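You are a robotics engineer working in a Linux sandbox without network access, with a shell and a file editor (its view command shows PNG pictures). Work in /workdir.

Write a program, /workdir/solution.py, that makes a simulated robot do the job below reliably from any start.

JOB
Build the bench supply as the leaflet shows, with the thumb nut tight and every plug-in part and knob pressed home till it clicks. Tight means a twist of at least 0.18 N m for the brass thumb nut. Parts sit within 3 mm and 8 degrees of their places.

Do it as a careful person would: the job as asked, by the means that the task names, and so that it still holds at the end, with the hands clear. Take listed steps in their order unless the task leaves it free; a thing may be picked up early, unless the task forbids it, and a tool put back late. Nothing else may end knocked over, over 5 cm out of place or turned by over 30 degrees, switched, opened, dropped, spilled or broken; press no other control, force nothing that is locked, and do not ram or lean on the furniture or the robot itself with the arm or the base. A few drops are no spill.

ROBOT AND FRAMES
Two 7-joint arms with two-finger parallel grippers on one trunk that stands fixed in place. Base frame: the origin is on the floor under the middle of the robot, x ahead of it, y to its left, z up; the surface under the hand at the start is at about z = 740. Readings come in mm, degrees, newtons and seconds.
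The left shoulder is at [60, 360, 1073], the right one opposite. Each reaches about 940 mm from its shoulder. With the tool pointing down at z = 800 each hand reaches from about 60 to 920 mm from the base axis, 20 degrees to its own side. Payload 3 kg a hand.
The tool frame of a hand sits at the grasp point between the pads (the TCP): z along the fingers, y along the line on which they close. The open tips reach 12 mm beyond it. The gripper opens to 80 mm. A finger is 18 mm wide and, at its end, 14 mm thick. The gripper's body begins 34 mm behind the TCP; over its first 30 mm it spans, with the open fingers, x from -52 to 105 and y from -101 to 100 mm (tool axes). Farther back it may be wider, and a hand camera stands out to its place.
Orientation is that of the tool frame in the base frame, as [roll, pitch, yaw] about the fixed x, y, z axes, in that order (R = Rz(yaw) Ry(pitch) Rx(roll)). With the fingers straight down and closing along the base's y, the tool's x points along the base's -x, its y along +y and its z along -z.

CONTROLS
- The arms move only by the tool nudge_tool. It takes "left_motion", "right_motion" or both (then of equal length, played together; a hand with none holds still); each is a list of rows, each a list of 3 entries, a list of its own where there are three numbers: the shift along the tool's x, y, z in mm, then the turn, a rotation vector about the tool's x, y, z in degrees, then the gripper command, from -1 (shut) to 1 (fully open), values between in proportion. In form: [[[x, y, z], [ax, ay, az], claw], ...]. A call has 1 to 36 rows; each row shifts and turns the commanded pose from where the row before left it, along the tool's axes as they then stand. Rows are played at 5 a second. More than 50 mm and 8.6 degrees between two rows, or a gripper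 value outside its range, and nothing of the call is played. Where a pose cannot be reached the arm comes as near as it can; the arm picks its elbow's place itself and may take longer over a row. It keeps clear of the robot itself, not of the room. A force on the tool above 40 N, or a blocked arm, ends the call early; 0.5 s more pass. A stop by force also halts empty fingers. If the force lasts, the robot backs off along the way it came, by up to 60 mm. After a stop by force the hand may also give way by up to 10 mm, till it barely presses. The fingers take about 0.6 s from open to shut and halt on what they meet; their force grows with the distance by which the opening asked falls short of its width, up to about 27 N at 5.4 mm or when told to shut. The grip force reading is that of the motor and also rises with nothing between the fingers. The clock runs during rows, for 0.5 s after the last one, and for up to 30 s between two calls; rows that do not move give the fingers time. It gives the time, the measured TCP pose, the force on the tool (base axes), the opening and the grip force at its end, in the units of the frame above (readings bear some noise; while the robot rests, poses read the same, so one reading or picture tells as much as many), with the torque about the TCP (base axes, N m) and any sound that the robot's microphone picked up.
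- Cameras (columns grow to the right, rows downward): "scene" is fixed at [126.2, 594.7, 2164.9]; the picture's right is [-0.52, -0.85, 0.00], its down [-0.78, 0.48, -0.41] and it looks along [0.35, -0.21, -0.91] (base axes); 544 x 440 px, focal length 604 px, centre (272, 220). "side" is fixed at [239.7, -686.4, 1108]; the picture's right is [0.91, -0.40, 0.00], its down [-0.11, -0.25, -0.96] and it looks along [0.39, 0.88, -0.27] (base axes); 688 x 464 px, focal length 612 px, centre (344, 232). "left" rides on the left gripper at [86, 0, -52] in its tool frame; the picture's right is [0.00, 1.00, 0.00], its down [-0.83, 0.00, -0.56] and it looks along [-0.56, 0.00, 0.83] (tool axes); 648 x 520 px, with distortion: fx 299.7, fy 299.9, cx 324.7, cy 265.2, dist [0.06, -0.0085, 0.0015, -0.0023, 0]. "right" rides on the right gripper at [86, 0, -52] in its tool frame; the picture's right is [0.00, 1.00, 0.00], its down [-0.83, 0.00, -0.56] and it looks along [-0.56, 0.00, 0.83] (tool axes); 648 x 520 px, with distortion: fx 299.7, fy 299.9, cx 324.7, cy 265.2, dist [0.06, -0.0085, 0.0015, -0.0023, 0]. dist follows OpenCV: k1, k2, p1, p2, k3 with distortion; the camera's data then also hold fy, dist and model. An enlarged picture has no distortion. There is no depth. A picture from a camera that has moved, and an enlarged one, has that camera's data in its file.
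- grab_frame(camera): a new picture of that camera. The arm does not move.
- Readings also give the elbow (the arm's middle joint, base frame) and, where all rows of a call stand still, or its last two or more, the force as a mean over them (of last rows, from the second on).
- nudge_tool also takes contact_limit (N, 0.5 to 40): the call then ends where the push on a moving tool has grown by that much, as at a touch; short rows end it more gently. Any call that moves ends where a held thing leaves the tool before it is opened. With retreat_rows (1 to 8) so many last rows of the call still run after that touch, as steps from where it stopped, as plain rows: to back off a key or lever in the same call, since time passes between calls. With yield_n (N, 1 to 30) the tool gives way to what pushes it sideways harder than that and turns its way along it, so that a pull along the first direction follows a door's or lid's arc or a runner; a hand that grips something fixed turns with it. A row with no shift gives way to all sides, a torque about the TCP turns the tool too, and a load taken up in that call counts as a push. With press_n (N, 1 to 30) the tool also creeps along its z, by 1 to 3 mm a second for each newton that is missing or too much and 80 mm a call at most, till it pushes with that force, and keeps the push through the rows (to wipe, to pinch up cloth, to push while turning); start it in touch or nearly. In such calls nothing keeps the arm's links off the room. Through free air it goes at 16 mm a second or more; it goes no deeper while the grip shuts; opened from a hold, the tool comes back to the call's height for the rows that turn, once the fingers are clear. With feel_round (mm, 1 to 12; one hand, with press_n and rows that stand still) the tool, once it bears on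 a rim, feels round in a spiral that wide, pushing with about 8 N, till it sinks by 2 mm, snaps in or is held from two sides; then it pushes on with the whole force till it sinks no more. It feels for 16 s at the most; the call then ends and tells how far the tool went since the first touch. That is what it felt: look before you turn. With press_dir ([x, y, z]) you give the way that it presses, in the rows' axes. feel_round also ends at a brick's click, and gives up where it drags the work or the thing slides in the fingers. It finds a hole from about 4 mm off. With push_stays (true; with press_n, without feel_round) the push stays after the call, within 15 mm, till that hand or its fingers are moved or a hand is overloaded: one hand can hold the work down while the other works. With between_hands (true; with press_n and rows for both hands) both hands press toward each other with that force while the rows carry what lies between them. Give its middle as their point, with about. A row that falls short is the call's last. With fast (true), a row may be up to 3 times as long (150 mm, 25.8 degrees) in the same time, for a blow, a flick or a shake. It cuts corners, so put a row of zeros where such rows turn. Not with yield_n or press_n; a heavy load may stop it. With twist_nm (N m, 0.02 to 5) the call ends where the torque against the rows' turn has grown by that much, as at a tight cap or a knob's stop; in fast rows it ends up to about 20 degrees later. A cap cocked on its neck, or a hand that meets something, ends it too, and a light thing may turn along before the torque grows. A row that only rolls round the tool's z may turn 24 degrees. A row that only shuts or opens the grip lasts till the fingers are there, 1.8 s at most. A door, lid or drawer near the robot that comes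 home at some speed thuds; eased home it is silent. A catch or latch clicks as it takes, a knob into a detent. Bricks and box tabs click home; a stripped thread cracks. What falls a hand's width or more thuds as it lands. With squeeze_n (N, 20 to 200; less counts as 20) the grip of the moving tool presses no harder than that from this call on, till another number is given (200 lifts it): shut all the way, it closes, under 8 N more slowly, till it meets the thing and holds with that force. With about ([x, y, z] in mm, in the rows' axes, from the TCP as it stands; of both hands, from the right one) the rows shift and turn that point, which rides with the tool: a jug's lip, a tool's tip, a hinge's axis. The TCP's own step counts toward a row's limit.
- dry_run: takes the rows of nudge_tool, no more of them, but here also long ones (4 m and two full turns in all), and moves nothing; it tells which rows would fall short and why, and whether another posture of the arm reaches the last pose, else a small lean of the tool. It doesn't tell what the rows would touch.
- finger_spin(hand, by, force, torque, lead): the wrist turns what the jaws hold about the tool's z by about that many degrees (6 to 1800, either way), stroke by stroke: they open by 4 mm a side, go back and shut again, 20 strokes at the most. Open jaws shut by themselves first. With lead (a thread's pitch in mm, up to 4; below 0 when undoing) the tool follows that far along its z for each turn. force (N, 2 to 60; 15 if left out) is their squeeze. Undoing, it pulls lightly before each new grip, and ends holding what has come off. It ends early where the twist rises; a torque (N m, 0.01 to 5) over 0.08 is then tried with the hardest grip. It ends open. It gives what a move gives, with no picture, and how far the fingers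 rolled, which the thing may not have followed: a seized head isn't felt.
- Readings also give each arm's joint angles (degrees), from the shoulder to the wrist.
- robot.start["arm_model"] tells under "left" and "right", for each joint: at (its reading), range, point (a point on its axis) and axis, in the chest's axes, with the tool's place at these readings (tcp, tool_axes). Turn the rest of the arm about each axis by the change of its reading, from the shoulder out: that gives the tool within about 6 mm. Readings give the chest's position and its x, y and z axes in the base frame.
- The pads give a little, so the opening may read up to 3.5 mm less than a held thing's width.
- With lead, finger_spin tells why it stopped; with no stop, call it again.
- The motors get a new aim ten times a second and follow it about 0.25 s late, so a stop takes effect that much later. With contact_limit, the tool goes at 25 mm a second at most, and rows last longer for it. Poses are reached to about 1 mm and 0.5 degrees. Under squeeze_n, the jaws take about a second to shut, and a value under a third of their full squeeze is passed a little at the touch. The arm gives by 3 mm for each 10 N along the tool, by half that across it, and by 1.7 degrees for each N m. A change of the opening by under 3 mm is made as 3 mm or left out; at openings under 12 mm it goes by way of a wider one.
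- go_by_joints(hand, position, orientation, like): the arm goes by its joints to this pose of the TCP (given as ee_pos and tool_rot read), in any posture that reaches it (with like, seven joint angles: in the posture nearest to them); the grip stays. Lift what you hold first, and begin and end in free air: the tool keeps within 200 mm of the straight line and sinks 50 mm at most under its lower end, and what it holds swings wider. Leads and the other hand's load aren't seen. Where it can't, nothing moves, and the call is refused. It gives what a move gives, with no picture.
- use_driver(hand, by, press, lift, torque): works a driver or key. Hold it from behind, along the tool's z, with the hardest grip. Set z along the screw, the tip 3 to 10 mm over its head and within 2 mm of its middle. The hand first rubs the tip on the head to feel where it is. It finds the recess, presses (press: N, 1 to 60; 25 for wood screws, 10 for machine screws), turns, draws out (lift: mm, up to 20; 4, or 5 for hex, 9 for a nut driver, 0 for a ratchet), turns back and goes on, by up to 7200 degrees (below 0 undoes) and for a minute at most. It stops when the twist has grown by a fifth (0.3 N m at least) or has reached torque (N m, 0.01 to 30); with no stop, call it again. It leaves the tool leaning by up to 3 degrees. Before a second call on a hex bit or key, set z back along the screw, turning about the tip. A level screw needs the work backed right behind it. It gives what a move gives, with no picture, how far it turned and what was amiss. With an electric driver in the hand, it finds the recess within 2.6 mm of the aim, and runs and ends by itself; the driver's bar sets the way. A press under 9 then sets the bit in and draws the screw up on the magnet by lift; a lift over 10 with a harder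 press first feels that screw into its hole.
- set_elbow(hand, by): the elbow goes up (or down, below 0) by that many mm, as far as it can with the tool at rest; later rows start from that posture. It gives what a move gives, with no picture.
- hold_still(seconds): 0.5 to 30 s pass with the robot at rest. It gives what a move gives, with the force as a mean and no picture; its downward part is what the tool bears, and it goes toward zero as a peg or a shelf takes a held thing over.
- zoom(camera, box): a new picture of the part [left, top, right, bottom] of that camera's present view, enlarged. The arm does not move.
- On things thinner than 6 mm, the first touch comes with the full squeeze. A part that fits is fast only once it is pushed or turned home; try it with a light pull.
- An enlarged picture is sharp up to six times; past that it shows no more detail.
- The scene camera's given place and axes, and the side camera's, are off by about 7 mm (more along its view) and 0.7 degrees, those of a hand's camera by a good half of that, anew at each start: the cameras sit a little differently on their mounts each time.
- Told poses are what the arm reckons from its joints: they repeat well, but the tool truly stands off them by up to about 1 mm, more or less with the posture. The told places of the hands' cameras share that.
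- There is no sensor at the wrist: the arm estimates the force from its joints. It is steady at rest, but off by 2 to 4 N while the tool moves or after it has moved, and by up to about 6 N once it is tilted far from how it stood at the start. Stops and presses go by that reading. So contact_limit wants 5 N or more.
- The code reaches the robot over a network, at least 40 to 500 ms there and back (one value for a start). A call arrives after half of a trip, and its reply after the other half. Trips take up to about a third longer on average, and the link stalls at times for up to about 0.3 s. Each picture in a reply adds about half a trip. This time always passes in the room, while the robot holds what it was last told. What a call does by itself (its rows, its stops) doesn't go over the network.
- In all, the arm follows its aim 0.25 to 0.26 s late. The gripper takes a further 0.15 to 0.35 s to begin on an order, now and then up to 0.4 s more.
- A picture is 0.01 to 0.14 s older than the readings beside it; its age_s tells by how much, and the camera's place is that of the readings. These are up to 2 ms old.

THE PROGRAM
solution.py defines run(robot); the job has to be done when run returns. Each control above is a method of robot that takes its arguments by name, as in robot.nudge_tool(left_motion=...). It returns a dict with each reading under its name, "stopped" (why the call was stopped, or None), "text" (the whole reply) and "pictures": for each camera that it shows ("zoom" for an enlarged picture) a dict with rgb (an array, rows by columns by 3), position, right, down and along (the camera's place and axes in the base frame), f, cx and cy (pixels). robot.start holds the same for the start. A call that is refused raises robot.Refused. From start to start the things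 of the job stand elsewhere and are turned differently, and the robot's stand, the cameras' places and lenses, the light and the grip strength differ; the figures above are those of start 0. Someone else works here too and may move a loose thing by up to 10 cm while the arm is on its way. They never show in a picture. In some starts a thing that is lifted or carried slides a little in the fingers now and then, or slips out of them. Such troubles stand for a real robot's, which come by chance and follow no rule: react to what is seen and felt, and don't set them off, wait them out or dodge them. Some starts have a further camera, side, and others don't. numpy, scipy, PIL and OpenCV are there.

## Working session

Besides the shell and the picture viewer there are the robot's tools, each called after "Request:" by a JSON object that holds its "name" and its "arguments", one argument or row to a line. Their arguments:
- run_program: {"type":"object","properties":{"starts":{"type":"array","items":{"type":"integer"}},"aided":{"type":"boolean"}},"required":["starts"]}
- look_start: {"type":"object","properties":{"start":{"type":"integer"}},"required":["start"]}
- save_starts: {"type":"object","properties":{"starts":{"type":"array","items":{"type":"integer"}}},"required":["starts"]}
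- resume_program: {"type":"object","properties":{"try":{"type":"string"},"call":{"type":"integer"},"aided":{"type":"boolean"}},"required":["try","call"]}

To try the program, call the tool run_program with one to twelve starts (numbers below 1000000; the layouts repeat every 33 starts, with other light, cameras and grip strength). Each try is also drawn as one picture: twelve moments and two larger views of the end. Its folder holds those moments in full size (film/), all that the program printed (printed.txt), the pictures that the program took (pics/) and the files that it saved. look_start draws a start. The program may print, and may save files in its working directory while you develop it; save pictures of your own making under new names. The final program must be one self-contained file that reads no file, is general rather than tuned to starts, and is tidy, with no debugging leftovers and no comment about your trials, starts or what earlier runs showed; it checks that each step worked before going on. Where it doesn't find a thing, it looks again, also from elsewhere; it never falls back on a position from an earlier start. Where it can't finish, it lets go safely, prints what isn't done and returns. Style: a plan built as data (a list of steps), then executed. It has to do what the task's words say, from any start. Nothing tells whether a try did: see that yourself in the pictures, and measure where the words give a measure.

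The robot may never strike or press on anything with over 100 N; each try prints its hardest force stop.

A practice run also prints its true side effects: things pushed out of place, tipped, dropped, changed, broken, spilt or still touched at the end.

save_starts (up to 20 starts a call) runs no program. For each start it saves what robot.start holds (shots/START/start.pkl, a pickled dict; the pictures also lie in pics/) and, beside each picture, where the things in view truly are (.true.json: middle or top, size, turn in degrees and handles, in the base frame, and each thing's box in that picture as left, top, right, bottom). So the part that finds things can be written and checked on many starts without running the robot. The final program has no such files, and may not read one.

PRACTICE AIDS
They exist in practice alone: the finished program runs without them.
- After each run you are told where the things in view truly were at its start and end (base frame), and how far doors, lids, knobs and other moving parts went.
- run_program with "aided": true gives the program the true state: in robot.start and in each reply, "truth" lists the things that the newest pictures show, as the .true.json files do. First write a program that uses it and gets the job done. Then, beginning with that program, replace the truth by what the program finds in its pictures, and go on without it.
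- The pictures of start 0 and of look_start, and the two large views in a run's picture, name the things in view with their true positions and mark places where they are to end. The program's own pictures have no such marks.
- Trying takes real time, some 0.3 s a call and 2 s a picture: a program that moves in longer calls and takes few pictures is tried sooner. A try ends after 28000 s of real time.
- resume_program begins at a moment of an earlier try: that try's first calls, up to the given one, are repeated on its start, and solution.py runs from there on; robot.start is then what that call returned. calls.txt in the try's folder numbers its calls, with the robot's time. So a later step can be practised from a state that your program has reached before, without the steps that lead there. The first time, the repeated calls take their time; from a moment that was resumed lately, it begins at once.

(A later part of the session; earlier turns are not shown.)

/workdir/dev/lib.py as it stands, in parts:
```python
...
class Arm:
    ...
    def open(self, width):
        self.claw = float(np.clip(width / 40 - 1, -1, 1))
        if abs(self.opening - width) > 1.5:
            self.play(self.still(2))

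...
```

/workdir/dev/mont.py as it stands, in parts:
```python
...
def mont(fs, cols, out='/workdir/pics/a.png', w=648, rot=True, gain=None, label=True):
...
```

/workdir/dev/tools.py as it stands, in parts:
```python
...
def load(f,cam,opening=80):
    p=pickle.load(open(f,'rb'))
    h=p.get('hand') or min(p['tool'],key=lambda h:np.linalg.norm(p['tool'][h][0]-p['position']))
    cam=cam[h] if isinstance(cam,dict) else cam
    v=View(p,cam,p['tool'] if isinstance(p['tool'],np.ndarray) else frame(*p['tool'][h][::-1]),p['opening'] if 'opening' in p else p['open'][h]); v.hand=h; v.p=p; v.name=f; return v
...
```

```bash
cd /workdir; cat src/i_plan.py src/j_steps.py; cat dev/tools.py dev/plan_test.py dev/mont.py
```

```text
# ---------------------------------------------------------------- planning

SLACK = 6.0
HAND_OVER_COST, PUT_DOWN_COST = 1.5, 5.0


@dataclass(eq=False)
class Grasp:
    """The tool's pose in a part's frame; entry names the end or side that the fingers come from."""
    kind: Kind
    pose: np.ndarray
    width: float
    cost: float = 0.0
    entry: str = 'other'

    @cached_property
    def boxes(self):
        return hand_boxes(self.width - 1, self.width + SLACK)

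    @cached_property
    def possible(self):
        own = Obstacles(self.kind.shape.surface)
        return self.width < 70 and own.room(self.pose, hand_boxes(self.width + 1.6, self.width + SLACK), 1) > 0.4

    def levelled(self, degrees):
        """A rough grasp of a leaning part, with the jaws turned out of line with its faces."""
        pose = self.pose @ turn(X, degrees)
        points = carry(inverse(pose), self.kind.shape.surface)
        across = points[(abs(points[:, 0]) < 10) & (points[:, 2] < TIP + 1), 1]
        if not len(across):
            return self
        return Grasp(self.kind, pose @ shift(0, (across.min() + across.max()) / 2, 0), np.ptp(across),
                     self.cost + abs(degrees) / 12)


@cache
def grasps_of(kind):
    """The grasps of a kind of part, but for those that its symmetry repeats."""
    entries = []
    for direction, width, breadth, low, high in kind.grips:
        face, half = turn(Z, direction - 90) @ shift(0, 0, (low + high) / 2), (high - low) / 2
        entries += [('top', face @ turn(Y, 180), width, half, breadth), ('bottom', face, width, half, breadth),
                    ('side', face @ turn(Y, 90), width, breadth, half)]
    if kind.rests_on(RESTS[0]) and kind.height > 15.5 and kind is not RING:
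        x, y = kind.shape.size[:2] / 2 * (0.75 if kind.round else 1)
        entries += [('other', turn(X, 90), kind.height, y, x), ('other', turn(X, 90) @ turn(Y, 90), kind.height, x, y)]
    grasps = []
    for entry, facing, width, deep, wide in entries:
        offsets = {0}
        if entry == 'side':
            offsets |= {wide - k for k in (-3, -1.5, 0, 2, 4, 7) if k < wide} | {min(0, 7 - wide)}
        for offset, overlap, lean, flip in itertools.product(
                sorted(offsets), (6, 7, 8, 10, 12, 14, 17, 20), (0, 15, -15, 30, -30, 45, -45), (0, 180)):
            across = min(offset + 9, wide) - max(offset - 9, -wide)
            pivot = min(overlap / 2, deep)
            pose = (facing @ shift(offset, 0, pivot - deep) @ turn(Y, lean) @ turn(Z, flip)
                    @ shift(0, 0, overlap - pivot - TIP))
            cost = (0.1 * abs(min(17, 2 * deep + 7) - overlap) + 0.25 * max(0, 9 - overlap)
                    + 0.12 * max(0, min(13, 2 * wide) - across) + (abs(lean) / 15) ** 1.5 * 0.4)
            grasps.append(Grasp(kind, pose, width, cost, entry))
    return sorted(grasps, key=lambda grasp: grasp.cost)


def grasp_held(arm):
    """The grasp in which an arm holds its part."""
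    kind, pose = arm.load.kind, inverse(arm.hold)
    across = carry(arm.hold, kind.shape.surface)
    across = across[(abs(across[:, 0]) < 9) & (across[:, 2] < TIP), 1]
    square = abs(pose[2, 1]) < 0.09 and (kind.round or abs(pose[:2, 1]).max() > 0.996)
    entry = 'other' if not square else 'top' if pose[2, 2] < -0.68 else 'bottom' if pose[2, 2] > 0.68 else 'side'
    return Grasp(kind, pose, np.ptp(across) if len(across) else arm.opening, 0, entry)


@dataclass
class Choice:
    """A possible move: its cost, the tool's pose at its end, and the grasp and arm that it uses."""
    cost: float
    tool: np.ndarray
    grasp: Grasp = None
    arm: Arm = None
    giver: np.ndarray = None


def cheapest(choices):
    return min(filter(None, choices), key=lambda choice: choice.cost, default=None)


class Planner:
    """Chooses how one part gets from where it is to its seat, among given obstacles."""

    def __init__(self, left, right, step, seat, obstacles):
        self.left, self.right, self.step, self.kind = left, right, step, step.kind
        self.seat, self.obstacles, self.round_seat = seat, obstacles, obstacles.near(seat[:3, 3], 170)
        self.strains, self.fits, self.offers, self.meetings = {}, {}, {}, {}

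    def strain(self, arm, tool):
        """The cost of an arm's posture at a pose; infinite if out of reach."""
        key = arm.side, (tool[:3, :3] * 20).round().astype(int).tobytes(), (tool[:3, 3] // 12).tobytes()
        if key not in self.strains:
            joints = arm.linkage.solve(tool)
            strain = np.inf if joints is None else arm.linkage.strain(joints)
            self.strains[key] = 2 * strain if strain < 1.1 else np.inf
        return self.strains[key]

    def fit(self, grasp, least=1.5):
        """The left hand's best pose for putting the part home in a grasp."""
        if grasp not in self.fits:
            best = None
            if grasp.entry == 'top' and angle(grasp.pose[:3, 2], -Z) < self.step.most_lean:
                tools = self.seat @ self.kind.turns @ grasp.pose
                for tool in sorted(tools, key=lambda tool: tool[0, 0] + 0.3 * tool[1, 0]):
                    room = self.round_seat.room(tool, grasp.boxes)
                    cost = 0.25 * max(0, 5 - room) + 0.1 * (1 + tool[0, 0])
                    if room > least and (best is None or cost < best.cost):
                        best = cheapest([best, Choice(cost + self.strain(self.left, tool), tool, grasp)])
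            self.fits[grasp] = best if best and best.cost < np.inf else None
        return self.fits[grasp]

    def meeting(self, giving, taking):
        """The cost and the part's pose of the best place for two grasps to meet."""
        between = inverse(giving.pose) @ taking
        key = (between[:3, :3] * 8).round().astype(int).tobytes()
        if key not in self.meetings:
            level = swing(giving.pose[:3, 2] - taking[:3, 2], Y)
            poses = [shift(400, 40, self.left.bench.table + height) @ turn(Z, yaw) @ turn(Y, roll) @ level
                     for height in (120, 170) for yaw in (0, -20, 20) for roll in range(0, 360, 15)]
            costs = [2 + (pose @ giving.pose)[2, 2] + (pose @ taking)[2, 2] + pose[2, 3] / 400 - 2.7 for pose in poses]
            found = []
            for cost, pose in sorted(zip(costs, poses), key=lambda pair: pair[0])[:60]:
                if cost < min((c for c, _ in found), default=3) and all(
                        self.obstacles.room(pose @ tool, giving.boxes, 15) >= 15 for tool in (giving.pose, taking)):
                    cost += self.strain(self.right, pose @ giving.pose)
                    cost += self.strain(self.left, pose @ taking) if cost < np.inf else 0
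                    found += [(cost, pose @ giving.pose)] if cost < 5 else []
            self.meetings[key] = min(found, key=lambda pair: pair[0], default=None)
        return self.meetings[key]

    def offer(self, giving, least=2.0):
        """The best way for the left hand to take the part from above out of the right one."""
        if giving not in self.offers:
            best, options = None, []
            if giving.entry in ('side', 'bottom'):
                spin = turn(Z, np.degrees(np.arctan2(giving.pose[1, 1], giving.pose[0, 1])))
                turns = spin @ self.kind.turns[::6] if self.kind.round else self.kind.turns
                tops = [grasp for grasp in grasps_of(self.kind)
                        if grasp.entry == 'top' and grasp.possible and grasp.pose[2, 2] < -0.8]
                for _, group in itertools.groupby(sorted(tops, key=lambda top: top.width), lambda top: top.width):
                    group = [(top, way @ top.pose) for top in group for way in turns]
                    rooms = room_between(giving.pose, giving.boxes, np.array([pose for _, pose in group]), group[0][0].boxes)
                    options += [(top.cost + 0.2 * max(0, 4 - room) + 0.8 * (abs(pose[:3, 1] @ giving.pose[:3, 1]) < 0.5),
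                                 top, pose) for (top, pose), room in zip(group, rooms) if room > least]
            for cost, top, pose in sorted(options, key=lambda option: option[0]):
                if best and cost >= best.cost:
                    break
                fit = self.fit(top)
                cost += fit.cost if fit else PUT_DOWN_COST if self.kind.rests_on(RESTS[0]) else np.inf
                meeting = cost < (best.cost if best else np.inf) and self.meeting(giving, pose)
                if meeting:
                    best = cheapest([best, Choice(cost + max(meeting[0], 0), meeting[1] @ inverse(giving.pose) @ pose,
                                                  Grasp(self.kind, pose, top.width), self.left, meeting[1])])
            self.offers[giving] = best
        return self.offers[giving]

    def onward(self, arm, grasp):
        """The cost of getting the part home from an arm's grasp."""
        if arm is self.left and self.fit(grasp):
            return self.fit(grasp).cost
        if arm is self.right and self.offer(grasp):
            return HAND_OVER_COST + self.offer(grasp).cost
        return PUT_DOWN_COST + HAND_OVER_COST + 2

    def pick(self, pose, ground, limit=np.inf, arms=None):
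        """The best way to pick the part up from a pose, if one costs less than limit."""
        grasps, near = grasps_of(self.kind), self.obstacles.near(pose[:3, 3], 190)
        if self.kind.round and abs(pose[2, 2]) < 0.995:
            pose_used = pose @ turn(Z, np.degrees(np.arctan2(-pose[2, 0], pose[2, 1])))
        else:
            pose_used = pose
        tools = (pose_used @ self.kind.turns)[:, None] @ np.array([grasp.pose for grasp in grasps])
        rolls = np.degrees(np.arcsin(tools[..., 2, 1].clip(-1, 1)))
        options = []
        for way, number in zip(*np.nonzero((tools[..., 2, 2] < -0.55) & (abs(rolls) < 48))):
            grasp, tool, roll = grasps[number], tools[way, number], rolls[way, number]
            cost = grasp.cost + 1.5 * (1 + tool[2, 2])
            for arm in arms or (self.left, self.right):
                straight = grasp.entry == 'top' if arm is self.left else grasp.entry in ('side', 'bottom')
                onward = (0 if arm is self.left else HAND_OVER_COST) if straight else PUT_DOWN_COST + HAND_OVER_COST + 2
                if abs(roll) < 30:
                    options.append((cost + onward, cost, arm, grasp, tool, 0))
                if abs(roll) > 9 and not (self.kind.round and grasp.entry == 'side'):
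                    options += [(cost + PUT_DOWN_COST + HAND_OVER_COST + 2 + abs(roll) * share / 12, cost, arm, grasp,
                                 tool, share * roll) for share in (0.5, 0.9)]
        best = None
        for bound, cost, arm, grasp, tool, roll in sorted(options, key=lambda option: option[0]):
            if bound >= (best.cost if best else limit):
                break
            if not grasp.possible:
                continue
            if roll:
                rough = grasp.levelled(roll)
                tool, grasp, cost = tool @ inverse(grasp.pose) @ rough.pose, rough, cost + abs(roll) / 12
            tips = carry(tool, [(x, y * (grasp.width / 2 + out), TIP) for x in (-9, 9) for y in (-1, 1) for out in (1, 16)])
            if (tips[:, 2] - ground.under(tips)).min() < 1.2 or not grasp.possible:
                continue
            room = near.room(tool, grasp.boxes, 4)
            if room > 1.2:
                cost += 0.2 * (4 - room) + self.strain(arm, tool)
                if cost < np.inf:
                    cost += self.onward(arm, grasp)
                    if cost < (best.cost if best else limit):
                        best = Choice(cost, tool, grasp, arm)
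        return best

    def free_spots(self, ground):
        """Flat spots that both arms reach, the roomiest first."""
        spots = np.array([(x, y, 0) for x in range(370, 600, 15) for y in range(-140, 220, 15)], float)
        spots[:, 2] = ground.under(spots)
        spots = spots[np.ptp(ground.under(spots[:, None] + 55 * DIRECTIONS), axis=1) < 1]
        tall = self.obstacles.points[self.obstacles.points[:, 2] > self.left.bench.table + 13][::5]
        room = np.array([np.linalg.norm(tall[:, :2] - spot[:2], axis=1).min() for spot in spots])
        worth = np.minimum(room, 130) - 0.15 * np.linalg.norm(spots[:, :2] - [410, 60], axis=1)
        while len(spots):
            spot = spots[worth.argmax()]
            yield spot
            apart = np.linalg.norm(spots - spot, axis=1) > 70
            spots, worth = spots[apart], worth[apart]

    def put_down(self, arm, grasp, ground):
        """Where to put the part down so that the rest of its way is easiest."""
        best = None
        spin = np.eye(4)
        if self.kind.round:
            across = grasp.pose[:3, 1] if abs(grasp.pose[2, 1]) < 0.7 else grasp.pose[:3, 0]
            spin = turn(Z, -np.degrees(np.arctan2(across[1], across[0])))
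        rests = [rest @ spin @ way for rest in RESTS if self.kind.rests_on(rest) for way in (np.eye(4), turn(Z, 180))]
        for spot in itertools.islice(self.free_spots(ground), 4):
            for rest, yaw in itertools.product(rests, range(0, 360, 30)):
                pose = ground.drop(self.kind, np.array([shift(spot) @ turn(Z, yaw) @ rest]))[0]
                tool = pose @ grasp.pose
                roll = np.degrees(np.arcsin(tool[2, 1]))
                if tool[2, 2] > -0.6 or abs(roll) > 45:
                    continue
                hanging = tool @ turn(X, roll * (abs(roll) > 5)) @ inverse(grasp.pose)
                tool = shift(0, 0, 0.8) @ ground.drop(self.kind, np.array([hanging]))[0] @ grasp.pose
                tool[2, 3] += max(0, 1.2 - self.obstacles.room(tool, grasp.boxes))
                if self.obstacles.room(tool, grasp.boxes) < 1:
                    continue
                cost = abs(roll) / 10 + (tool @ inverse(grasp.pose) - pose)[2, 3] / 3 + self.strain(arm, tool)
                limit = best.cost - cost - 0.2 if best else 30
                if cost < np.inf and limit > 0:
                    again = self.pick(pose, ground, min(limit, PUT_DOWN_COST + HAND_OVER_COST + 2))
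                    best = cheapest([best, Choice(cost + (again.cost if again else 20), tool, grasp, arm)])
            if best and best.cost < 12:
                break
        return best


# ---------------------------------------------------------------- the plan

@dataclass
class Step:
    """A part's place on the board, with the heights of its foot as it enters and once it is home."""
    action: str
    kind: Kind
    place: tuple
    mouth: float
    floor: float
    most_lean: float = 35

    def seat(self, board):
        return board @ shift(*self.place, self.floor + self.kind.height / 2)


PLAN = [
    Step('lay', RING, (-103, 60), 52, 0),
    Step('lay', DISC, (-103, 60), 52, 28.3, 20),
    Step('screw', NUT, (-103, 60), 52, 40, 6),
    Step('press', FAN, (112, 60), 10, 0),
    Step('press', REGULATOR, (-20, 60), 8, 0),
    Step('press', REGULATOR, (45, 60), 8, 0),
    Step('press', CAPACITOR, (-72, -2), 7, 0),
    Step('press', CAPACITOR, (-32, -2), 7, 0),
    Step('press', CAPACITOR, (8, -2), 7, 0),
    Step('press', CAPACITOR, (48, -2), 7, 0),
    Step('press', RECTIFIER, (-118, -6), 5, 0),
    Step('press', RELAY, (87, -6), 8, 0),
    Step('press', RELAY, (125, -6), 8, 0),
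    Step('press', RED_FUSE, (-122, -64), 13, 2),
    Step('press', BLUE_FUSE, (-88, -64), 13, 2),
    Step('press', YELLOW_FUSE, (-54, -64), 13, 2),
    Step('press', TERMINAL, (-10, -66), 8, 0),
    Step('press', TERMINAL, (34, -66), 8, 0),
    Step('press', RED_KNOB, (80, -66), 21, 9),
    Step('press', WHITE_KNOB, (122, -66), 21, 9),
]
import sys; sys.path.insert(0,'/workdir/dev')
from lib import *
import pickle, glob, time, json
from mont import mont
np.set_printoptions(precision=2,suppress=True,linewidth=170)
def start_of(n): return pickle.load(open(f'/workdir/shots/{n}/start.pkl','rb'))
def toolpose(r,h): return frame(Rotation.from_euler('xyz',r[h+'_tool_rot'],degrees=True).as_matrix(),r[h+'_ee_pos'])
def told_pose(p): return frame(Rotation.from_matrix(np.transpose([p['right'],p['down'],p['along']])).as_matrix(),p['position'])
def new_camera(h='left',n=0):
    r=start_of(n); return Camera(inverse(toolpose(r,h))@told_pose(r['pictures'][h]))
def load(f,cam,opening=80):
    p=pickle.load(open(f,'rb'))
    h=p.get('hand') or min(p['tool'],key=lambda h:np.linalg.norm(p['tool'][h][0]-p['position']))
    cam=cam[h] if isinstance(cam,dict) else cam
    v=View(p,cam,p['tool'] if isinstance(p['tool'],np.ndarray) else frame(*p['tool'][h][::-1]),p['opening'] if 'opening' in p else p['open'][h]); v.hand=h; v.p=p; v.name=f; return v
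def overlay(v,items,s=1,g=0.7,dim=True,crop=None):
    im=(255*(v.rgb/255.)**g).astype(np.uint8)
    if dim: im[v.free==0]=(im[v.free==0]*0.6).astype(np.uint8)
    im=cv2.resize(im,None,fx=s,fy=s,interpolation=cv2.INTER_CUBIC)
    for it in items:
        shape,pose=it[:2]; col=it[2] if len(it)>2 else (255,0,255)
        sh,_=shape.edges_from((inverse(pose)@v.pose)[:3,3])
        P=carry(pose,shape.edge[sh]); P=P[carry(inverse(v.pose),P)[:,2]>10]
        for u in v.project(P):
            if abs(u).max()<5000: cv2.circle(im,tuple(np.int32((u+.5)*s*16-8)),16,col,-1,cv2.LINE_AA,4)
    if crop is not None:
        c,r=crop; u=v.project(c)*s; d=r*v.lens[0,0]/carry(inverse(v.pose),c)[2]*s
        M=np.array([[260/d,0,324-u[0]*260/d],[0,260/d,260-u[1]*260/d]]); im=cv2.warpAffine(im,M,(648,520))
    return im
def tpose(t):
    return shift(t['centre'])@turn(Z,t['yaw'])

def fit_params(make,par,free,cases,reaches=(1.2,0.8,0.5,0.4),doubt=(3,3,3,5,5,5),step=1.0):
    """cases: list of [views, pose]; fits shape parameters and the poses"""
    from scipy.spatial import cKDTree
    for reach in reaches:
        S=Shape(make(par),step,6); Sd=[Shape(make({**par,k:par[k]+0.05}),step,30) for k in free]
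        trees=[cKDTree(np.c_[s.edge,abs(s.along)*3,(s.left+s.right)*2]) for s in Sd]; t0=cKDTree(S.edge)
        R=[];J=[]
        for ci,c in enumerate(cases):
            for v in c[0]:
                seen=inverse(v.pose)@c[1]; P,px,nm,n=v.match(S,seen,reach)
                if not len(P): continue
                f=lambda Q,T=seen:((v.pixels(carry(T,Q))-px)*nm).sum(1)
                r=f(P); j=np.zeros((len(r),len(free)+6*len(cases))); i0=t0.query(P)[1]
                for k,(s,t) in enumerate(zip(Sd,trees)):
                    i=t.query(np.c_[P,abs(S.along[i0])*3,(S.left+S.right)[i0]*2])[1]; d=s.edge[i]-P; d-=s.along[i]*(d*s.along[i]).sum(1)[:,None]
                    d[np.linalg.norm(d,axis=1)>0.12]=0; j[:,k]=(f(P+d)-r)/0.05
                for k in range(6): j[:,len(free)+6*ci+k]=(f(P,seen@nudged(np.eye(6)[k]*0.01))-r)/0.01
                R.append(r);J.append(j)
        R=np.concatenate(R);J=np.vstack(J);dx=np.zeros(J.shape[1]); pri=np.r_[np.full(len(free),1.),np.tile(np.array(doubt,float)**-2,len(cases))]
        for _ in range(8):
            w=3/(1+((R+J@dx)/(0.25*reach+0.03))**2); dx=-np.linalg.solve(J.T*w@J+np.diag(pri),J.T*w@R)
        for k,d in zip(free,dx): par[k]=par[k]+d
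        for ci,c in enumerate(cases): c[1]=c[1]@nudged(dx[len(free)+6*ci:][:6])
    print({k:round(float(v),2) for k,v in par.items()},'med %.3f'%np.median(abs(R+J@dx)),len(R))
    return par

def centred(solids):
    c=np.vstack([s.corners for s in solids]); return [s.moved(shift(0,0,-c[:,2].max()/2)) for s in solids]
NAME={'ring transformer':'ring transformer','clamp disc':'clamp disc','brass thumb nut':'thumb nut','finned regulator':'regulator','fan cassette':'fan','blue capacitor':'capacitor','square rectifier':'rectifier','orange relay':'relay','red blade fuse':'red fuse','blue blade fuse':'blue fuse','yellow blade fuse':'yellow fuse'}
ALL=[RING,DISC,NUT,FAN]+[REGULATOR]*2+[CAPACITOR]*4+[RECTIFIER]+[RELAY]*2+[RED_FUSE,BLUE_FUSE,YELLOW_FUSE]+[TERMINAL]*2+[RED_KNOB,WHITE_KNOB]
def report(taken,sightings,T):
    for s in taken:
        c=[(np.linalg.norm(s.pose[:3,3]-t['centre']),t['tilt']) for t in T if NAME.get(t['name'])==s.kind.name]
        e=min(c) if c else (np.nan,np.nan); rival=max([o.quality+.3*o.support for o in sightings if not any(overlap(o.kind,o.pose,q.kind,q.pose) for q in taken if q.kind is o.kind) and (o.kind is s.kind or overlap(o.kind,o.pose,s.kind,s.pose))]+[0])
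        print('%s %.2f/%.2f(%.2f|%.2f) e%.1f t%d/%.0f'%(s.kind.name[:9],s.quality,s.support,s.quality+.3*s.support,rival,e[0],angle(s.pose[:3,2],Z),e[1]),end='; ')
    print()
from tools import *
def truth_pose(t,k):
    # approximate: yaw of x axis, tilt about x (about y for parts that lie on their x face)
    R=turn(Z,t['yaw'])@(turn(Y,t['tilt']) if k in(FAN,RELAY,RED_FUSE,BLUE_FUSE) else turn(X,t['tilt']))
    return shift(t['centre'])@R
def world(n):
    M=pickle.load(open('mounts2.pkl','rb')); cams={h:Camera(M[n,h]) for h in('left','right')}
    try: return pickle.load(open(f'world{n}.pkl','rb'))
    except FileNotFoundError: pass
    V=[load(f,cams) for f in sorted(glob.glob(f'/workdir/runs/007_start{n}/*_s*.pkl'))+sorted(glob.glob(f'/workdir/runs/007_start{n}/*_b*.pkl'))]
    for v in V: v.hide(finger_solids(v.opening),v.tool,1); v.evidence
    B=tpose(V[0].p['truth'][0]); B[2,3]=768
    for v in V: v.hide(BOARD.solids[:2],B,2)
    SV=[v for v in V if '_s' in v.name[-8:]]
    mat,s=find_mat(SV,B); L,s=find_leaflet(SV,mat)
    for v in V: v.hide(FITTINGS,B,1); v.hide(STANDS,mat,1); v.hide(LEAFLET.solids+[LEAFLET_FOOT],L,3)
    taken=find_parts(ALL,ALL,V,(mat[:2,3]-[340,560],mat[:2,3]+[300,530]),Ground(740,[(BOARD.solids,B),(MAT.solids,mat)]))
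    w=(B,mat,L,[(s.kind.name,s.pose) for s in taken]); pickle.dump(w,open(f'world{n}.pkl','wb')); return w
for n in map(int,sys.argv[1:]):
    B,mat,L,found=world(n); bench=Bench([s.kind for s in PLAN]); bench.board,bench.mat,bench.leaflet=B,mat,L
    for name,pose in found: next(p for p in bench.parts if p.kind.name==name and p.pose is None).pose=pose
    r=start_of(n); left,right=Arm(None,'left',r,bench),Arm(None,'right',r,bench); left.other,right.other=right,left
    print('START',n)
    for step,part in zip(PLAN,bench.parts):
        if part.pose is None: print(step.kind.name,'missing'); continue
        t=time.time(); P=Planner(left,right,step,step.seat(B),bench.obstacles(part)); G=bench.ground(); pose=part.pose; line=f'{step.kind.name[:9]:9} {pose[:2,3].round()} t{angle(pose[:3,2],Z):.0f}'
        for i in range(3):
            c=P.pick(pose,G)
            if not c: line+=' NO WAY'; break
            line+=f' |{c.arm.side[0]} {c.grasp.entry[:3]} w{c.grasp.width:.0f} l{angle(c.tool[:3,2],-Z):.0f} c{c.cost:.1f}'; arm,g=c.arm,c.grasp
            if arm is right and P.offer(g):
                o=P.offer(g); arm=left; g=o.grasp; g.entry='top'; line+=f' >L w{g.width:.0f} o{step.kind.height/2-g.pose[2,3]+TIP:.0f} l{angle(g.pose[:3,2],-Z):.0f}'
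            if arm is left and P.fit(g): line+=f' fit {P.fit(g).cost:.1f}'; break
            d=P.put_down(arm,g,G)
            if not d: line+=' NO SPOT'; break
            pose=d.tool@inverse(g.pose); line+=f' down {pose[:2,3].round()} t{angle(pose[:3,2],Z):.0f}'
            if g.entry=='other':
                up=max([X,Y,Z,-X,-Y,-Z],key=lambda a:(pose[:3,:3]@a)[2]); 
                if not step.kind.round or abs(up[2])>.5: pose=G.drop(step.kind,np.array([frame((swing(pose[:3,:3]@up,Z)@pose)[:3,:3],pose[:3,3])]))[0]
        print(line,'%.1fs'%(time.time()-t)); part.pose=step.seat(B); part.seated=True
import sys, pickle, glob, numpy as np, cv2
def load(f):
    if f.endswith('.pkl'): return pickle.load(open(f,'rb'))['rgb']
    return cv2.imread(f)[:,:,::-1]
def mont(fs, cols, out='/workdir/pics/a.png', w=648, rot=True, gain=None, label=True):
    ims=[]
    for f in fs:
        a=load(f) if isinstance(f,str) else f
        if rot: a=a[::-1,::-1]
        a=cv2.resize(np.ascontiguousarray(a),(w,int(w*520/648)),interpolation=cv2.INTER_AREA)
        if gain: a=(255*(a/255.)**gain).astype(np.uint8)
        if label and isinstance(f,str): cv2.putText(a,f.split('/')[-1][:-4],(3,14),0,0.5,(255,255,0),1)
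        ims.append(a)
    while len(ims)%cols: ims.append(np.zeros_like(ims[0]))
    cv2.imwrite(out,np.vstack([np.hstack(ims[i:i+cols]) for i in range(0,len(ims),cols)])[:,:,::-1])
if __name__=='__main__':
    mont(sys.argv[4:], int(sys.argv[1]), w=int(sys.argv[2]), gain=float(sys.argv[3]))
```

View /workdir/start0/pics/000_scene.png

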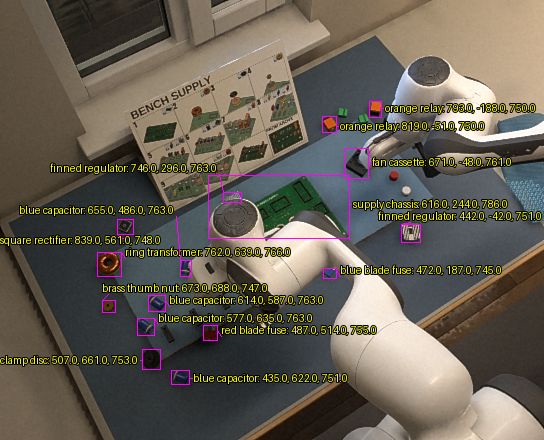

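View /workdir/start0/pics/000_side.png

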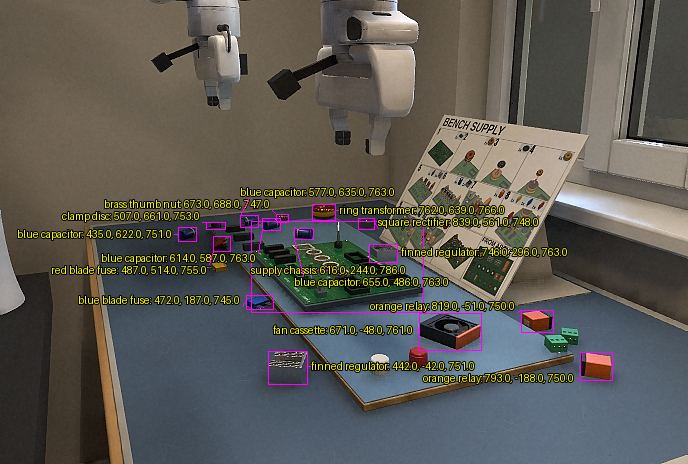

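```bash
cd /workdir; ls; ls pics runs runs/* | head -150; cat solution.py | tail -70; python3 -c "
import pickle
r=pickle.load(open('shots/0/start.pkl','rb'))
print(r.keys()); print(r['text'][:1500])
"
```

```text
build.py
dev
pics
runs
shots
solution.py
src
start0
pics:
a.png
b.png
c.png

runs:
002_start1
003_start0
004_start0
005_start0
006_start0
007_start0
007_start1
007_start5
007_start6

runs/002_start1:
pics

runs/003_start0:
calls.txt
film
film.png
pics
printed.txt
solution.py

runs/004_start0:
calls.txt
film
film.png
hand0.pkl
hand1.pkl
hand2.pkl
hand3.pkl
hand4.pkl
leaf00.pkl
leaf01.pkl
leaf02.pkl
leaf03.pkl
leaf04.pkl
leaf05.pkl
leaf06.pkl
leaf07.pkl
leaf08.pkl
leaf09.pkl
leaf10.pkl
pics
printed.txt
solution.py

runs/005_start0:
bfuse0.pkl
bfuse1.pkl
bfuse2.pkl
board00.pkl
board01.pkl
board02.pkl
board03.pkl
board04.pkl
board05.pkl
board06.pkl
board07.pkl
board08.pkl
board09.pkl
board10.pkl
board11.pkl
board12.pkl
board13.pkl
board14.pkl
board15.pkl
board16.pkl
board17.pkl
board18.pkl
calls.txt
cap0.pkl
cap1.pkl
cap2.pkl
disc0.pkl
disc1.pkl
disc2.pkl
fan0.pkl
fan1.pkl
fan2.pkl
film
film.png
knob0.pkl
knob1.pkl
knob2.pkl
nut0.pkl
nut1.pkl
nut2.pkl
pics
printed.txt
rboard00.pkl
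rboard01.pkl
rboard02.pkl
rect0.pkl
rect1.pkl
rect2.pkl
reg0.pkl
reg1.pkl
reg2.pkl
relay0.pkl
relay1.pkl
relay2.pkl
rfuse0.pkl
rfuse1.pkl
rfuse2.pkl
ring0.pkl
ring1.pkl
ring2.pkl
solution.py
stand0.pkl
stand1.pkl
stand2.pkl
term0.pkl
term1.pkl
term2.pkl

runs/006_start0:
calls.txt
film
film.png
fing0.pkl
fing1.pkl
fing2.pkl
fing3.pkl
lA.pkl
pics
printed.txt
rA.pkl
sideA.pkl
solution.py

runs/007_start0:
calls.txt
film
film.png
left_b0.pkl
left_b1.pkl
left_b2.pkl
left_b3.pkl
left_f0.pkl
left_f1.pkl
left_s0.pkl
left_s1.pkl
left_s2.pkl
left_s4.pkl
left_s5.pkl
        """The most comfortable posture for a pose, or None if it is out of reach."""
        if near is not None:
            return self.descend(goal, near)
        wrist = goal[:3, 3] - 210 * goal[:3, 2] - self.points[0]
        if np.linalg.norm(wrist) > 830:
            return None
        bearing = np.degrees(np.arctan2(wrist[1], wrist[0])) * self.axes[0, 2]
        seed = np.array([bearing, 10, 0, 120, 0, 50, 0.0])
        pose, _, axes = self.forward(seed)
        roll = (heading(goal) - heading(pose)) * np.sign(axes[6, 2])
        rolls = [r for r in roll + 360 * np.arange(-2, 3) if self.low[6] - 50 < r < self.high[6] + 50]
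        found = [self.descend(goal, np.r_[seed[:6], np.clip(r, self.low[6] + 8, self.high[6] - 8)])
                 for r in rolls]
        return min((q for q in found if q is not None), key=self.strain, default=None)

    def strain(self, joints):
        """How near a posture comes to the limits, the stretch and a low elbow; 0 is easy."""
        slack = self.slack(joints) - [0, 0, 0, 8, 0, 0, 0]
        return np.maximum(1 - slack / 22, 0).sum() + max(abs(joints[2]) - 30, 0) / 40


import pickle
class Rg:
    def __init__(s, robot):
        s.robot=robot; s.r=robot.start
        chest=frame(np.transpose(s.r['chest axes']),s.r['chest position'])
        s.L={h:Linkage(s.r['arm_model'][h],chest) for h in('left','right')}; s.w={'left':80,'right':80}
    def pose(s,h): return frame(Rotation.from_euler('xyz',s.r[h+'_tool_rot'],degrees=True).as_matrix(),s.r[h+'_ee_pos'])
    def glide(s,h,path,**kw):
        a=s.pose(h); rows=[]; g=s.w[h]/40-1
        for b in path:
            d,an=gap(a,b); n=int(max(1,np.ceil(d/48),np.ceil(an/8.3))); st=step_of(inverse(a)@b)
            prev=a
            for i in range(1,n+1):
                p=a@nudged(st*i/n); e=step_of(inverse(prev)@p); rows.append([e[:3].tolist(),e[3:].tolist(),g]); prev=p
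            a=b
        rows+=[[[0,0,0],[0,0,0],g]]*2
        for i in range(0,len(rows),36): s.r=s.robot.nudge_tool(**{h+'_motion':rows[i:i+36]},**kw)
    def travel(s,h,goal):
        L=s.L[h]; q1=L.solve(goal)
        if q1 is None: print('unreachable',h,goal[:3,3]); return False
        q0=np.array(s.r[h+'_joint angles']); n=int(max(1,abs(q1-q0).max()/7)); z0=s.pose(h)[2,3]
        path=[]
        for i in range(1,n):
            p=L.forward(q0+(q1-q0)*i/n)[0]; p[2,3]=z0+(goal[2,3]-z0)*i/n; path.append(p)
        s.glide(h,path+[goal]); d,a=gap(s.pose(h),goal)
        dq=np.array(s.r[h+'_joint angles'])-q1
        if d>2 or a>1 or abs(dq).max()>30: print('short',h,goal[:3,3].round(),round(d,1),round(a,1),q1.round(),dq.round(),s.r['stopped'])
        return True
    def shot(s,h,name,box=(0,0,648,520)):
        r=s.robot.zoom(camera=h,box=list(box)); p=dict(r['pictures']['zoom']); p['tool']=s.pose(h); p['hand']=h; p['opening']=s.r[h+'_opening']; p['truth']=s.r.get('truth')
        p['joints']={k:s.r[k+'_joint angles'] for k in s.w}; p['tools']={k:s.pose(k) for k in s.w}
        pickle.dump(p,open(name+'.pkl','wb')); return r
CAM=np.array([86,0,-52.])
def camat(c,R): return shift(np.array(c)-R[:3,:3]@CAM)@R
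def run(robot):
    g=Rg(robot); B=np.array(robot.start['truth'][0]['centre']); B[2]=769
    park={'left':shift(330,640,1030)@pointing(0),'right':shift(330,-420,1030)@pointing(0)}
    g.travel('right',park['right'])
    for h,spots in(('left',[(440,270),(440,500),(440,730),(660,700),(660,490),(660,270)]),('right',[(440,-190),(440,40),(640,0),(660,-190)])):
        g.w[h]=2
        for i,(x,y) in enumerate(spots):
            if g.travel(h,camat((x,y,1085),pointing(0,15))): r=g.shot(h,f'{h}_s{i}')
        for i,(yaw,lean) in enumerate(((0,0),(80,15),(-80,15),(180,0)) if h=='left' else ((10,0),(90,-10),(50,-10),(130,-5))):
            R=pointing(yaw,lean); d=R[:3,:3]@turn(Y,-42)[:3,:3]@Z
            if g.travel(h,camat(B-290*d,R)): g.shot(h,f'{h}_b{i}',(100,40,548,400))
        g.travel(h,park[h])
        for i,w in enumerate((14,60)):
            g.w[h]=w; g.glide(h,[g.pose(h)]*2); g.shot(h,f'{h}_f{i}',(160,270,490,520))
    print(r.keys())
dict_keys(['stopped', 'text', 't', 'left_ee_pos', 'left_tool_rot', 'left_wrist_force', 'left_moment', 'left_opening', 'left_grasp_force', 'left_joint angles', 'left_elbow', 'right_ee_pos', 'right_tool_rot', 'right_wrist_force', 'right_moment', 'right_opening', 'right_grasp_force', 'right_joint angles', 'right_elbow', 'chest position', 'chest axes', 'pictures', 'arm_model'])
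t: 0.0
left_ee_pos: [473.2, 421.9, 1045.6]
left_tool_rot: [-180.0, 0.0, -180.0]
left_wrist_force: [0.0, 0.0, 0.0]
left_moment: [0.0, 0.0, 0.0]
left_opening: 79.9
left_grasp_force: 0.1
left_joint angles: [-11.6, -20.8, 2.9, 144.6, 1.3, 56.2, -9.5]
left_elbow: [25.9, 349.2, 1397.8]
right_ee_pos: [546.2, -14.6, 1021.4]
right_tool_rot: [-180.0, 0.0, 180.0]
right_wrist_force: [0.0, 0.0, 0.0]
right_moment: [0.0, 0.0, 0.0]
right_opening: 79.9
right_grasp_force: 0.1
right_joint angles: [30.2, 11.0, 5.4, 111.9, -1.2, 57.1, 36.2]
right_elbow: [178.0, -282.0, 1367.0]
chest position: [-0.1, 0.1, 1073.2]
chest axes: [[1.0, 0.0004, 0.0], [-0.0004, 1.0, 0.0], [0.0, 0.0, 1.0]]
```

```bash
cd /workdir; rm -f pics/a.png; ls runs/004_start0/pics | head -30; python3 - <<'E'
import pickle,cv2,numpy as np
ims=[pickle.load(open(f'runs/004_start0/leaf{i:02d}.pkl','rb'))['rgb'] for i in range(11)]
print([i.shape for i in ims])
import sys; sys.path.insert(0,'dev')
from mont import mont
mont([f'runs/004_start0/leaf{i:02d}.pkl' for i in range(11)],4,w=480,gain=0.8)
E
```

```text
000_left.json
000_left.png
000_right.json
000_right.png
000_scene.json
000_scene.png
000_side.json
000_side.png
003_zoom.json
003_zoom.png
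004_zoom.json
004_zoom.png
006_zoom.json
006_zoom.png
007_zoom.json
007_zoom.png
008_zoom.json
008_zoom.png
009_zoom.json
009_zoom.png
010_zoom.json
010_zoom.png
011_zoom.json
011_zoom.png
012_zoom.json
012_zoom.png
013_zoom.json
013_zoom.png
015_zoom.json
015_zoom.png
[(520, 648, 3), (520, 648, 3), (520, 648, 3), (520, 648, 3), (520, 648, 3), (520, 648, 3), (520, 648, 3), (520, 648, 3), (520, 648, 3), (520, 648, 3), (520, 648, 3)]
```

View /workdir/pics/a.png

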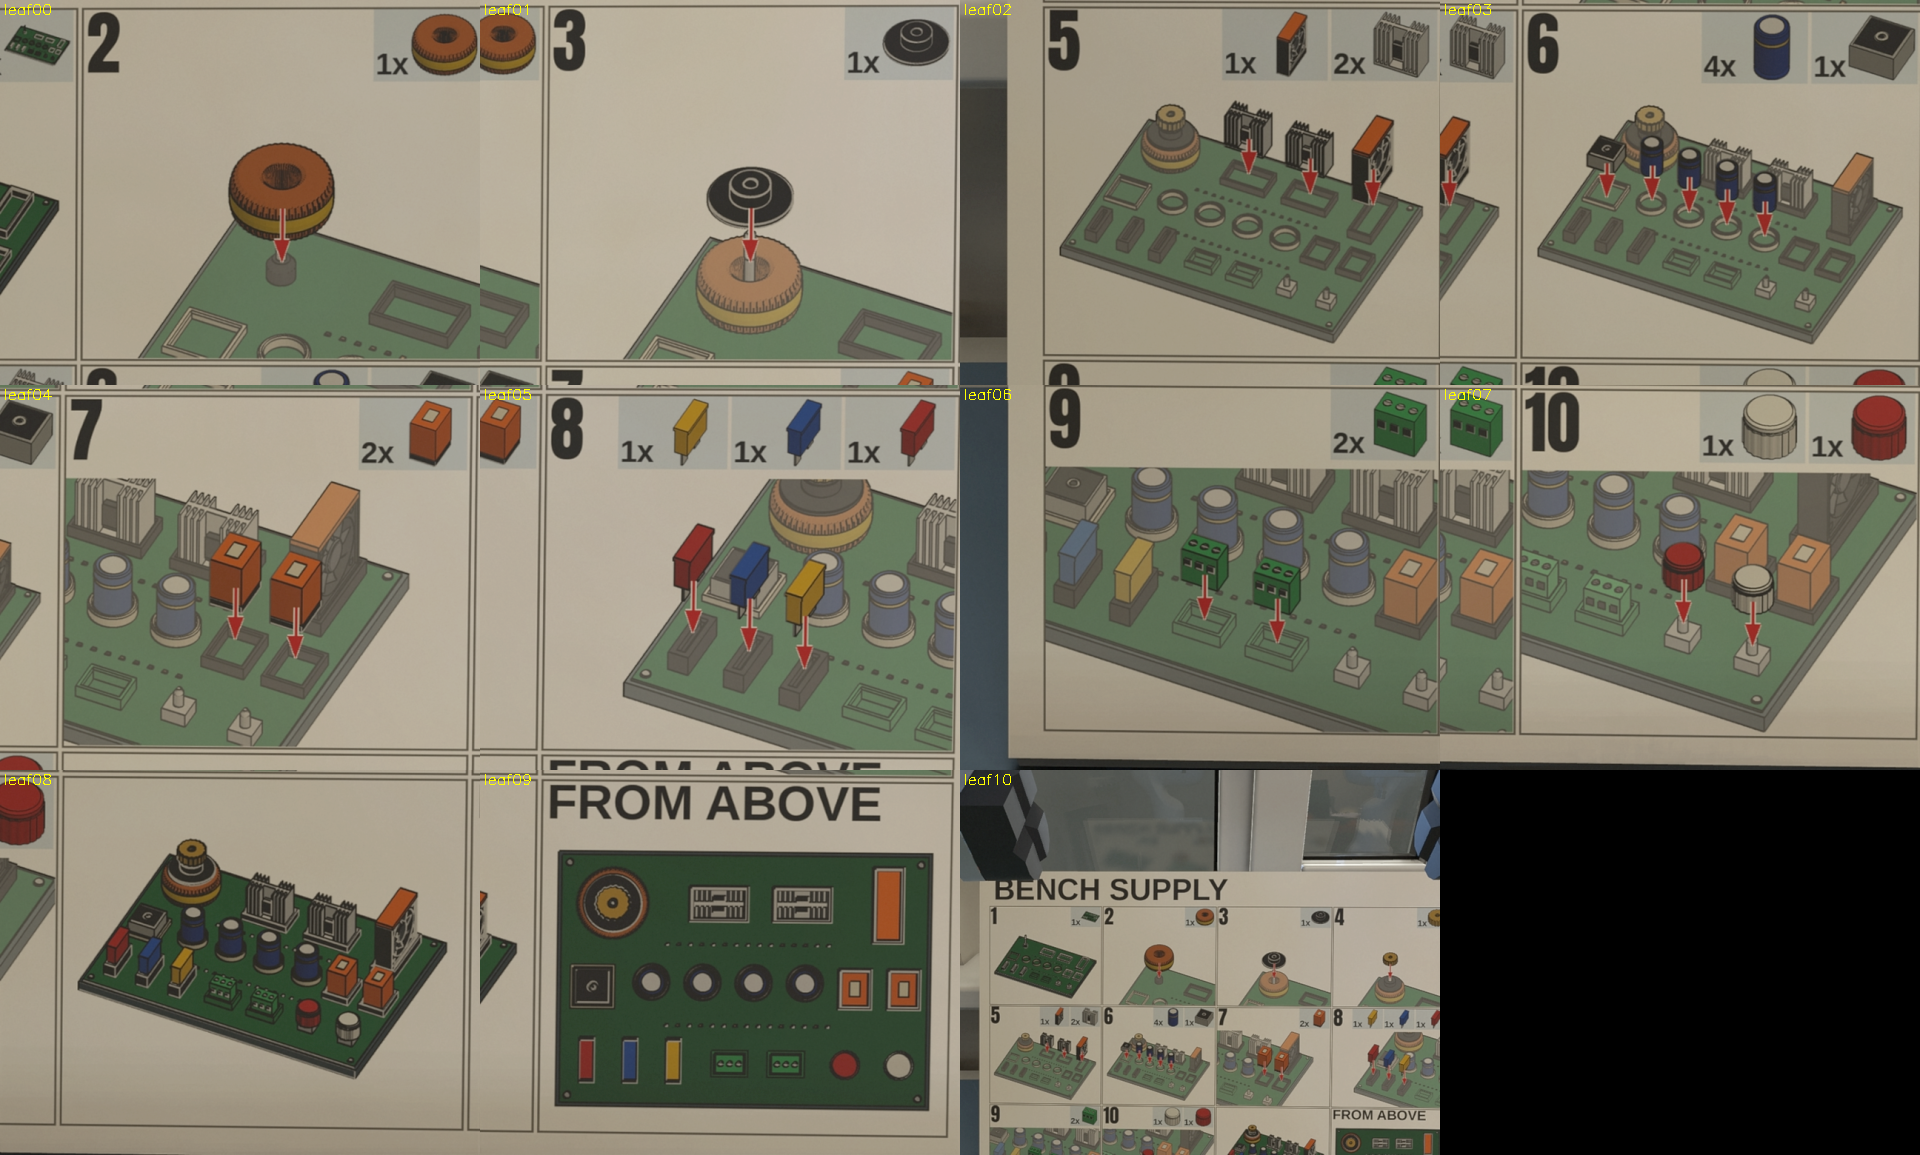

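```bash
cd /workdir; ls dev; grep -l "calibrate(" dev/*.py | grep -v lib.py | head; cat runs/007_start0/calls.txt | head -20; python3 - <<'E'
import sys; sys.path.insert(0,'dev')
import pickle, numpy as np
for n in (0,1,5,6):
    try:
        B,mat,L,f=pickle.load(open(f'dev/world{n}.pkl','rb')); print(n,B[:3,3].round(),mat[:3,3].round(),L[:3,3].round(),len(f))
    except Exception as e: print(n,e)
for n in range(12):
    r=pickle.load(open(f'shots/{n}/start.pkl','rb')); print(n,r['left_ee_pos'],r['right_ee_pos'],r['left_tool_rot'],r['chest position'])
E
```

```text
base.py
board_par.json
calL.npy
calR.npy
calib.py
cases.pkl
collect1.py
colours.pkl
lib.py
meas.py
meas_board.py
mont.py
mounts.pkl
mounts2.pkl
plan_test.py
poses0.pkl
reach.py
room_overlay.py
t.py
tools.py
world0.pkl
world6.pkl
1 4.0 s nudge_tool
2 6.3 s nudge_tool
3 6.5 s zoom
4 8.8 s nudge_tool
5 9.0 s zoom
6 11.3 s nudge_tool
7 11.5 s zoom
8 14.3 s nudge_tool
9 14.5 s zoom
10 16.9 s nudge_tool
11 17.1 s zoom
12 20.3 s nudge_tool
13 20.4 s zoom
14 25.2 s nudge_tool
15 25.4 s zoom
16 30.5 s nudge_tool
17 30.7 s zoom
18 35.0 s nudge_tool
19 35.2 s zoom
20 42.7 s nudge_tool
0 [616. 244. 768.] [640. 244. 752.] [883. 233. 875.] 20
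1 [Errno 2] No such file or directory: 'dev/world1.pkl'
5 [Errno 2] No such file or directory: 'dev/world5.pkl'
6 [616. 194. 768.] [640. 194. 752.] [876. 192. 875.] 20
0 [473.2, 421.9, 1045.6] [546.2, -14.6, 1021.4] [-180.0, 0.0, -180.0] [-0.1, 0.1, 1073.2]
1 [443.8, 363.4, 1017.5] [611.3, 6.2, 1018.3] [180.0, 0.0, -180.0] [0.2, -0.1, 1073.0]
2 [461.0, 491.9, 1087.2] [485.1, 4.9, 1066.6] [-180.0, 0.0, -179.9] [-0.1, 0.1, 1073.1]
3 [385.7, 409.9, 1081.9] [409.1, 37.3, 1071.3] [179.9, 0.0, 180.0] [0.1, 0.0, 1073.0]
4 [541.6, 429.2, 1039.3] [479.7, -73.9, 1026.0] [180.0, 0.0, -180.0] [0.0, -0.0, 1073.2]
5 [483.6, 490.4, 1062.6] [594.3, -30.2, 1058.4] [180.0, 0.0, -180.0] [0.1, -0.0, 1073.1]
6 [411.4, 344.4, 1077.7] [484.2, 27.2, 1070.7] [180.0, 0.0, -180.0] [0.1, 0.0, 1073.0]
7 [388.4, 458.2, 1063.2] [592.1, -13.1, 1021.1] [180.0, 0.0, -180.0] [-0.2, 0.0, 1072.8]
8 [408.0, 448.8, 1088.3] [533.4, -28.9, 1042.3] [180.0, 0.0, -180.0] [-0.1, 0.1, 1072.9]
9 [586.0, 367.7, 1086.1] [633.8, -140.4, 1076.1] [180.0, -0.1, -179.9] [0.1, 0.2, 1073.1]
10 [426.0, 528.9, 1091.8] [592.0, 12.0, 1094.7] [-180.0, 0.1, 180.0] [0.1, -0.2, 1073.2]
11 [445.0, 516.5, 1021.2] [405.7, 64.2, 1066.5] [180.0, 0.1, -179.9] [-0.1, -0.1, 1072.9]
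```

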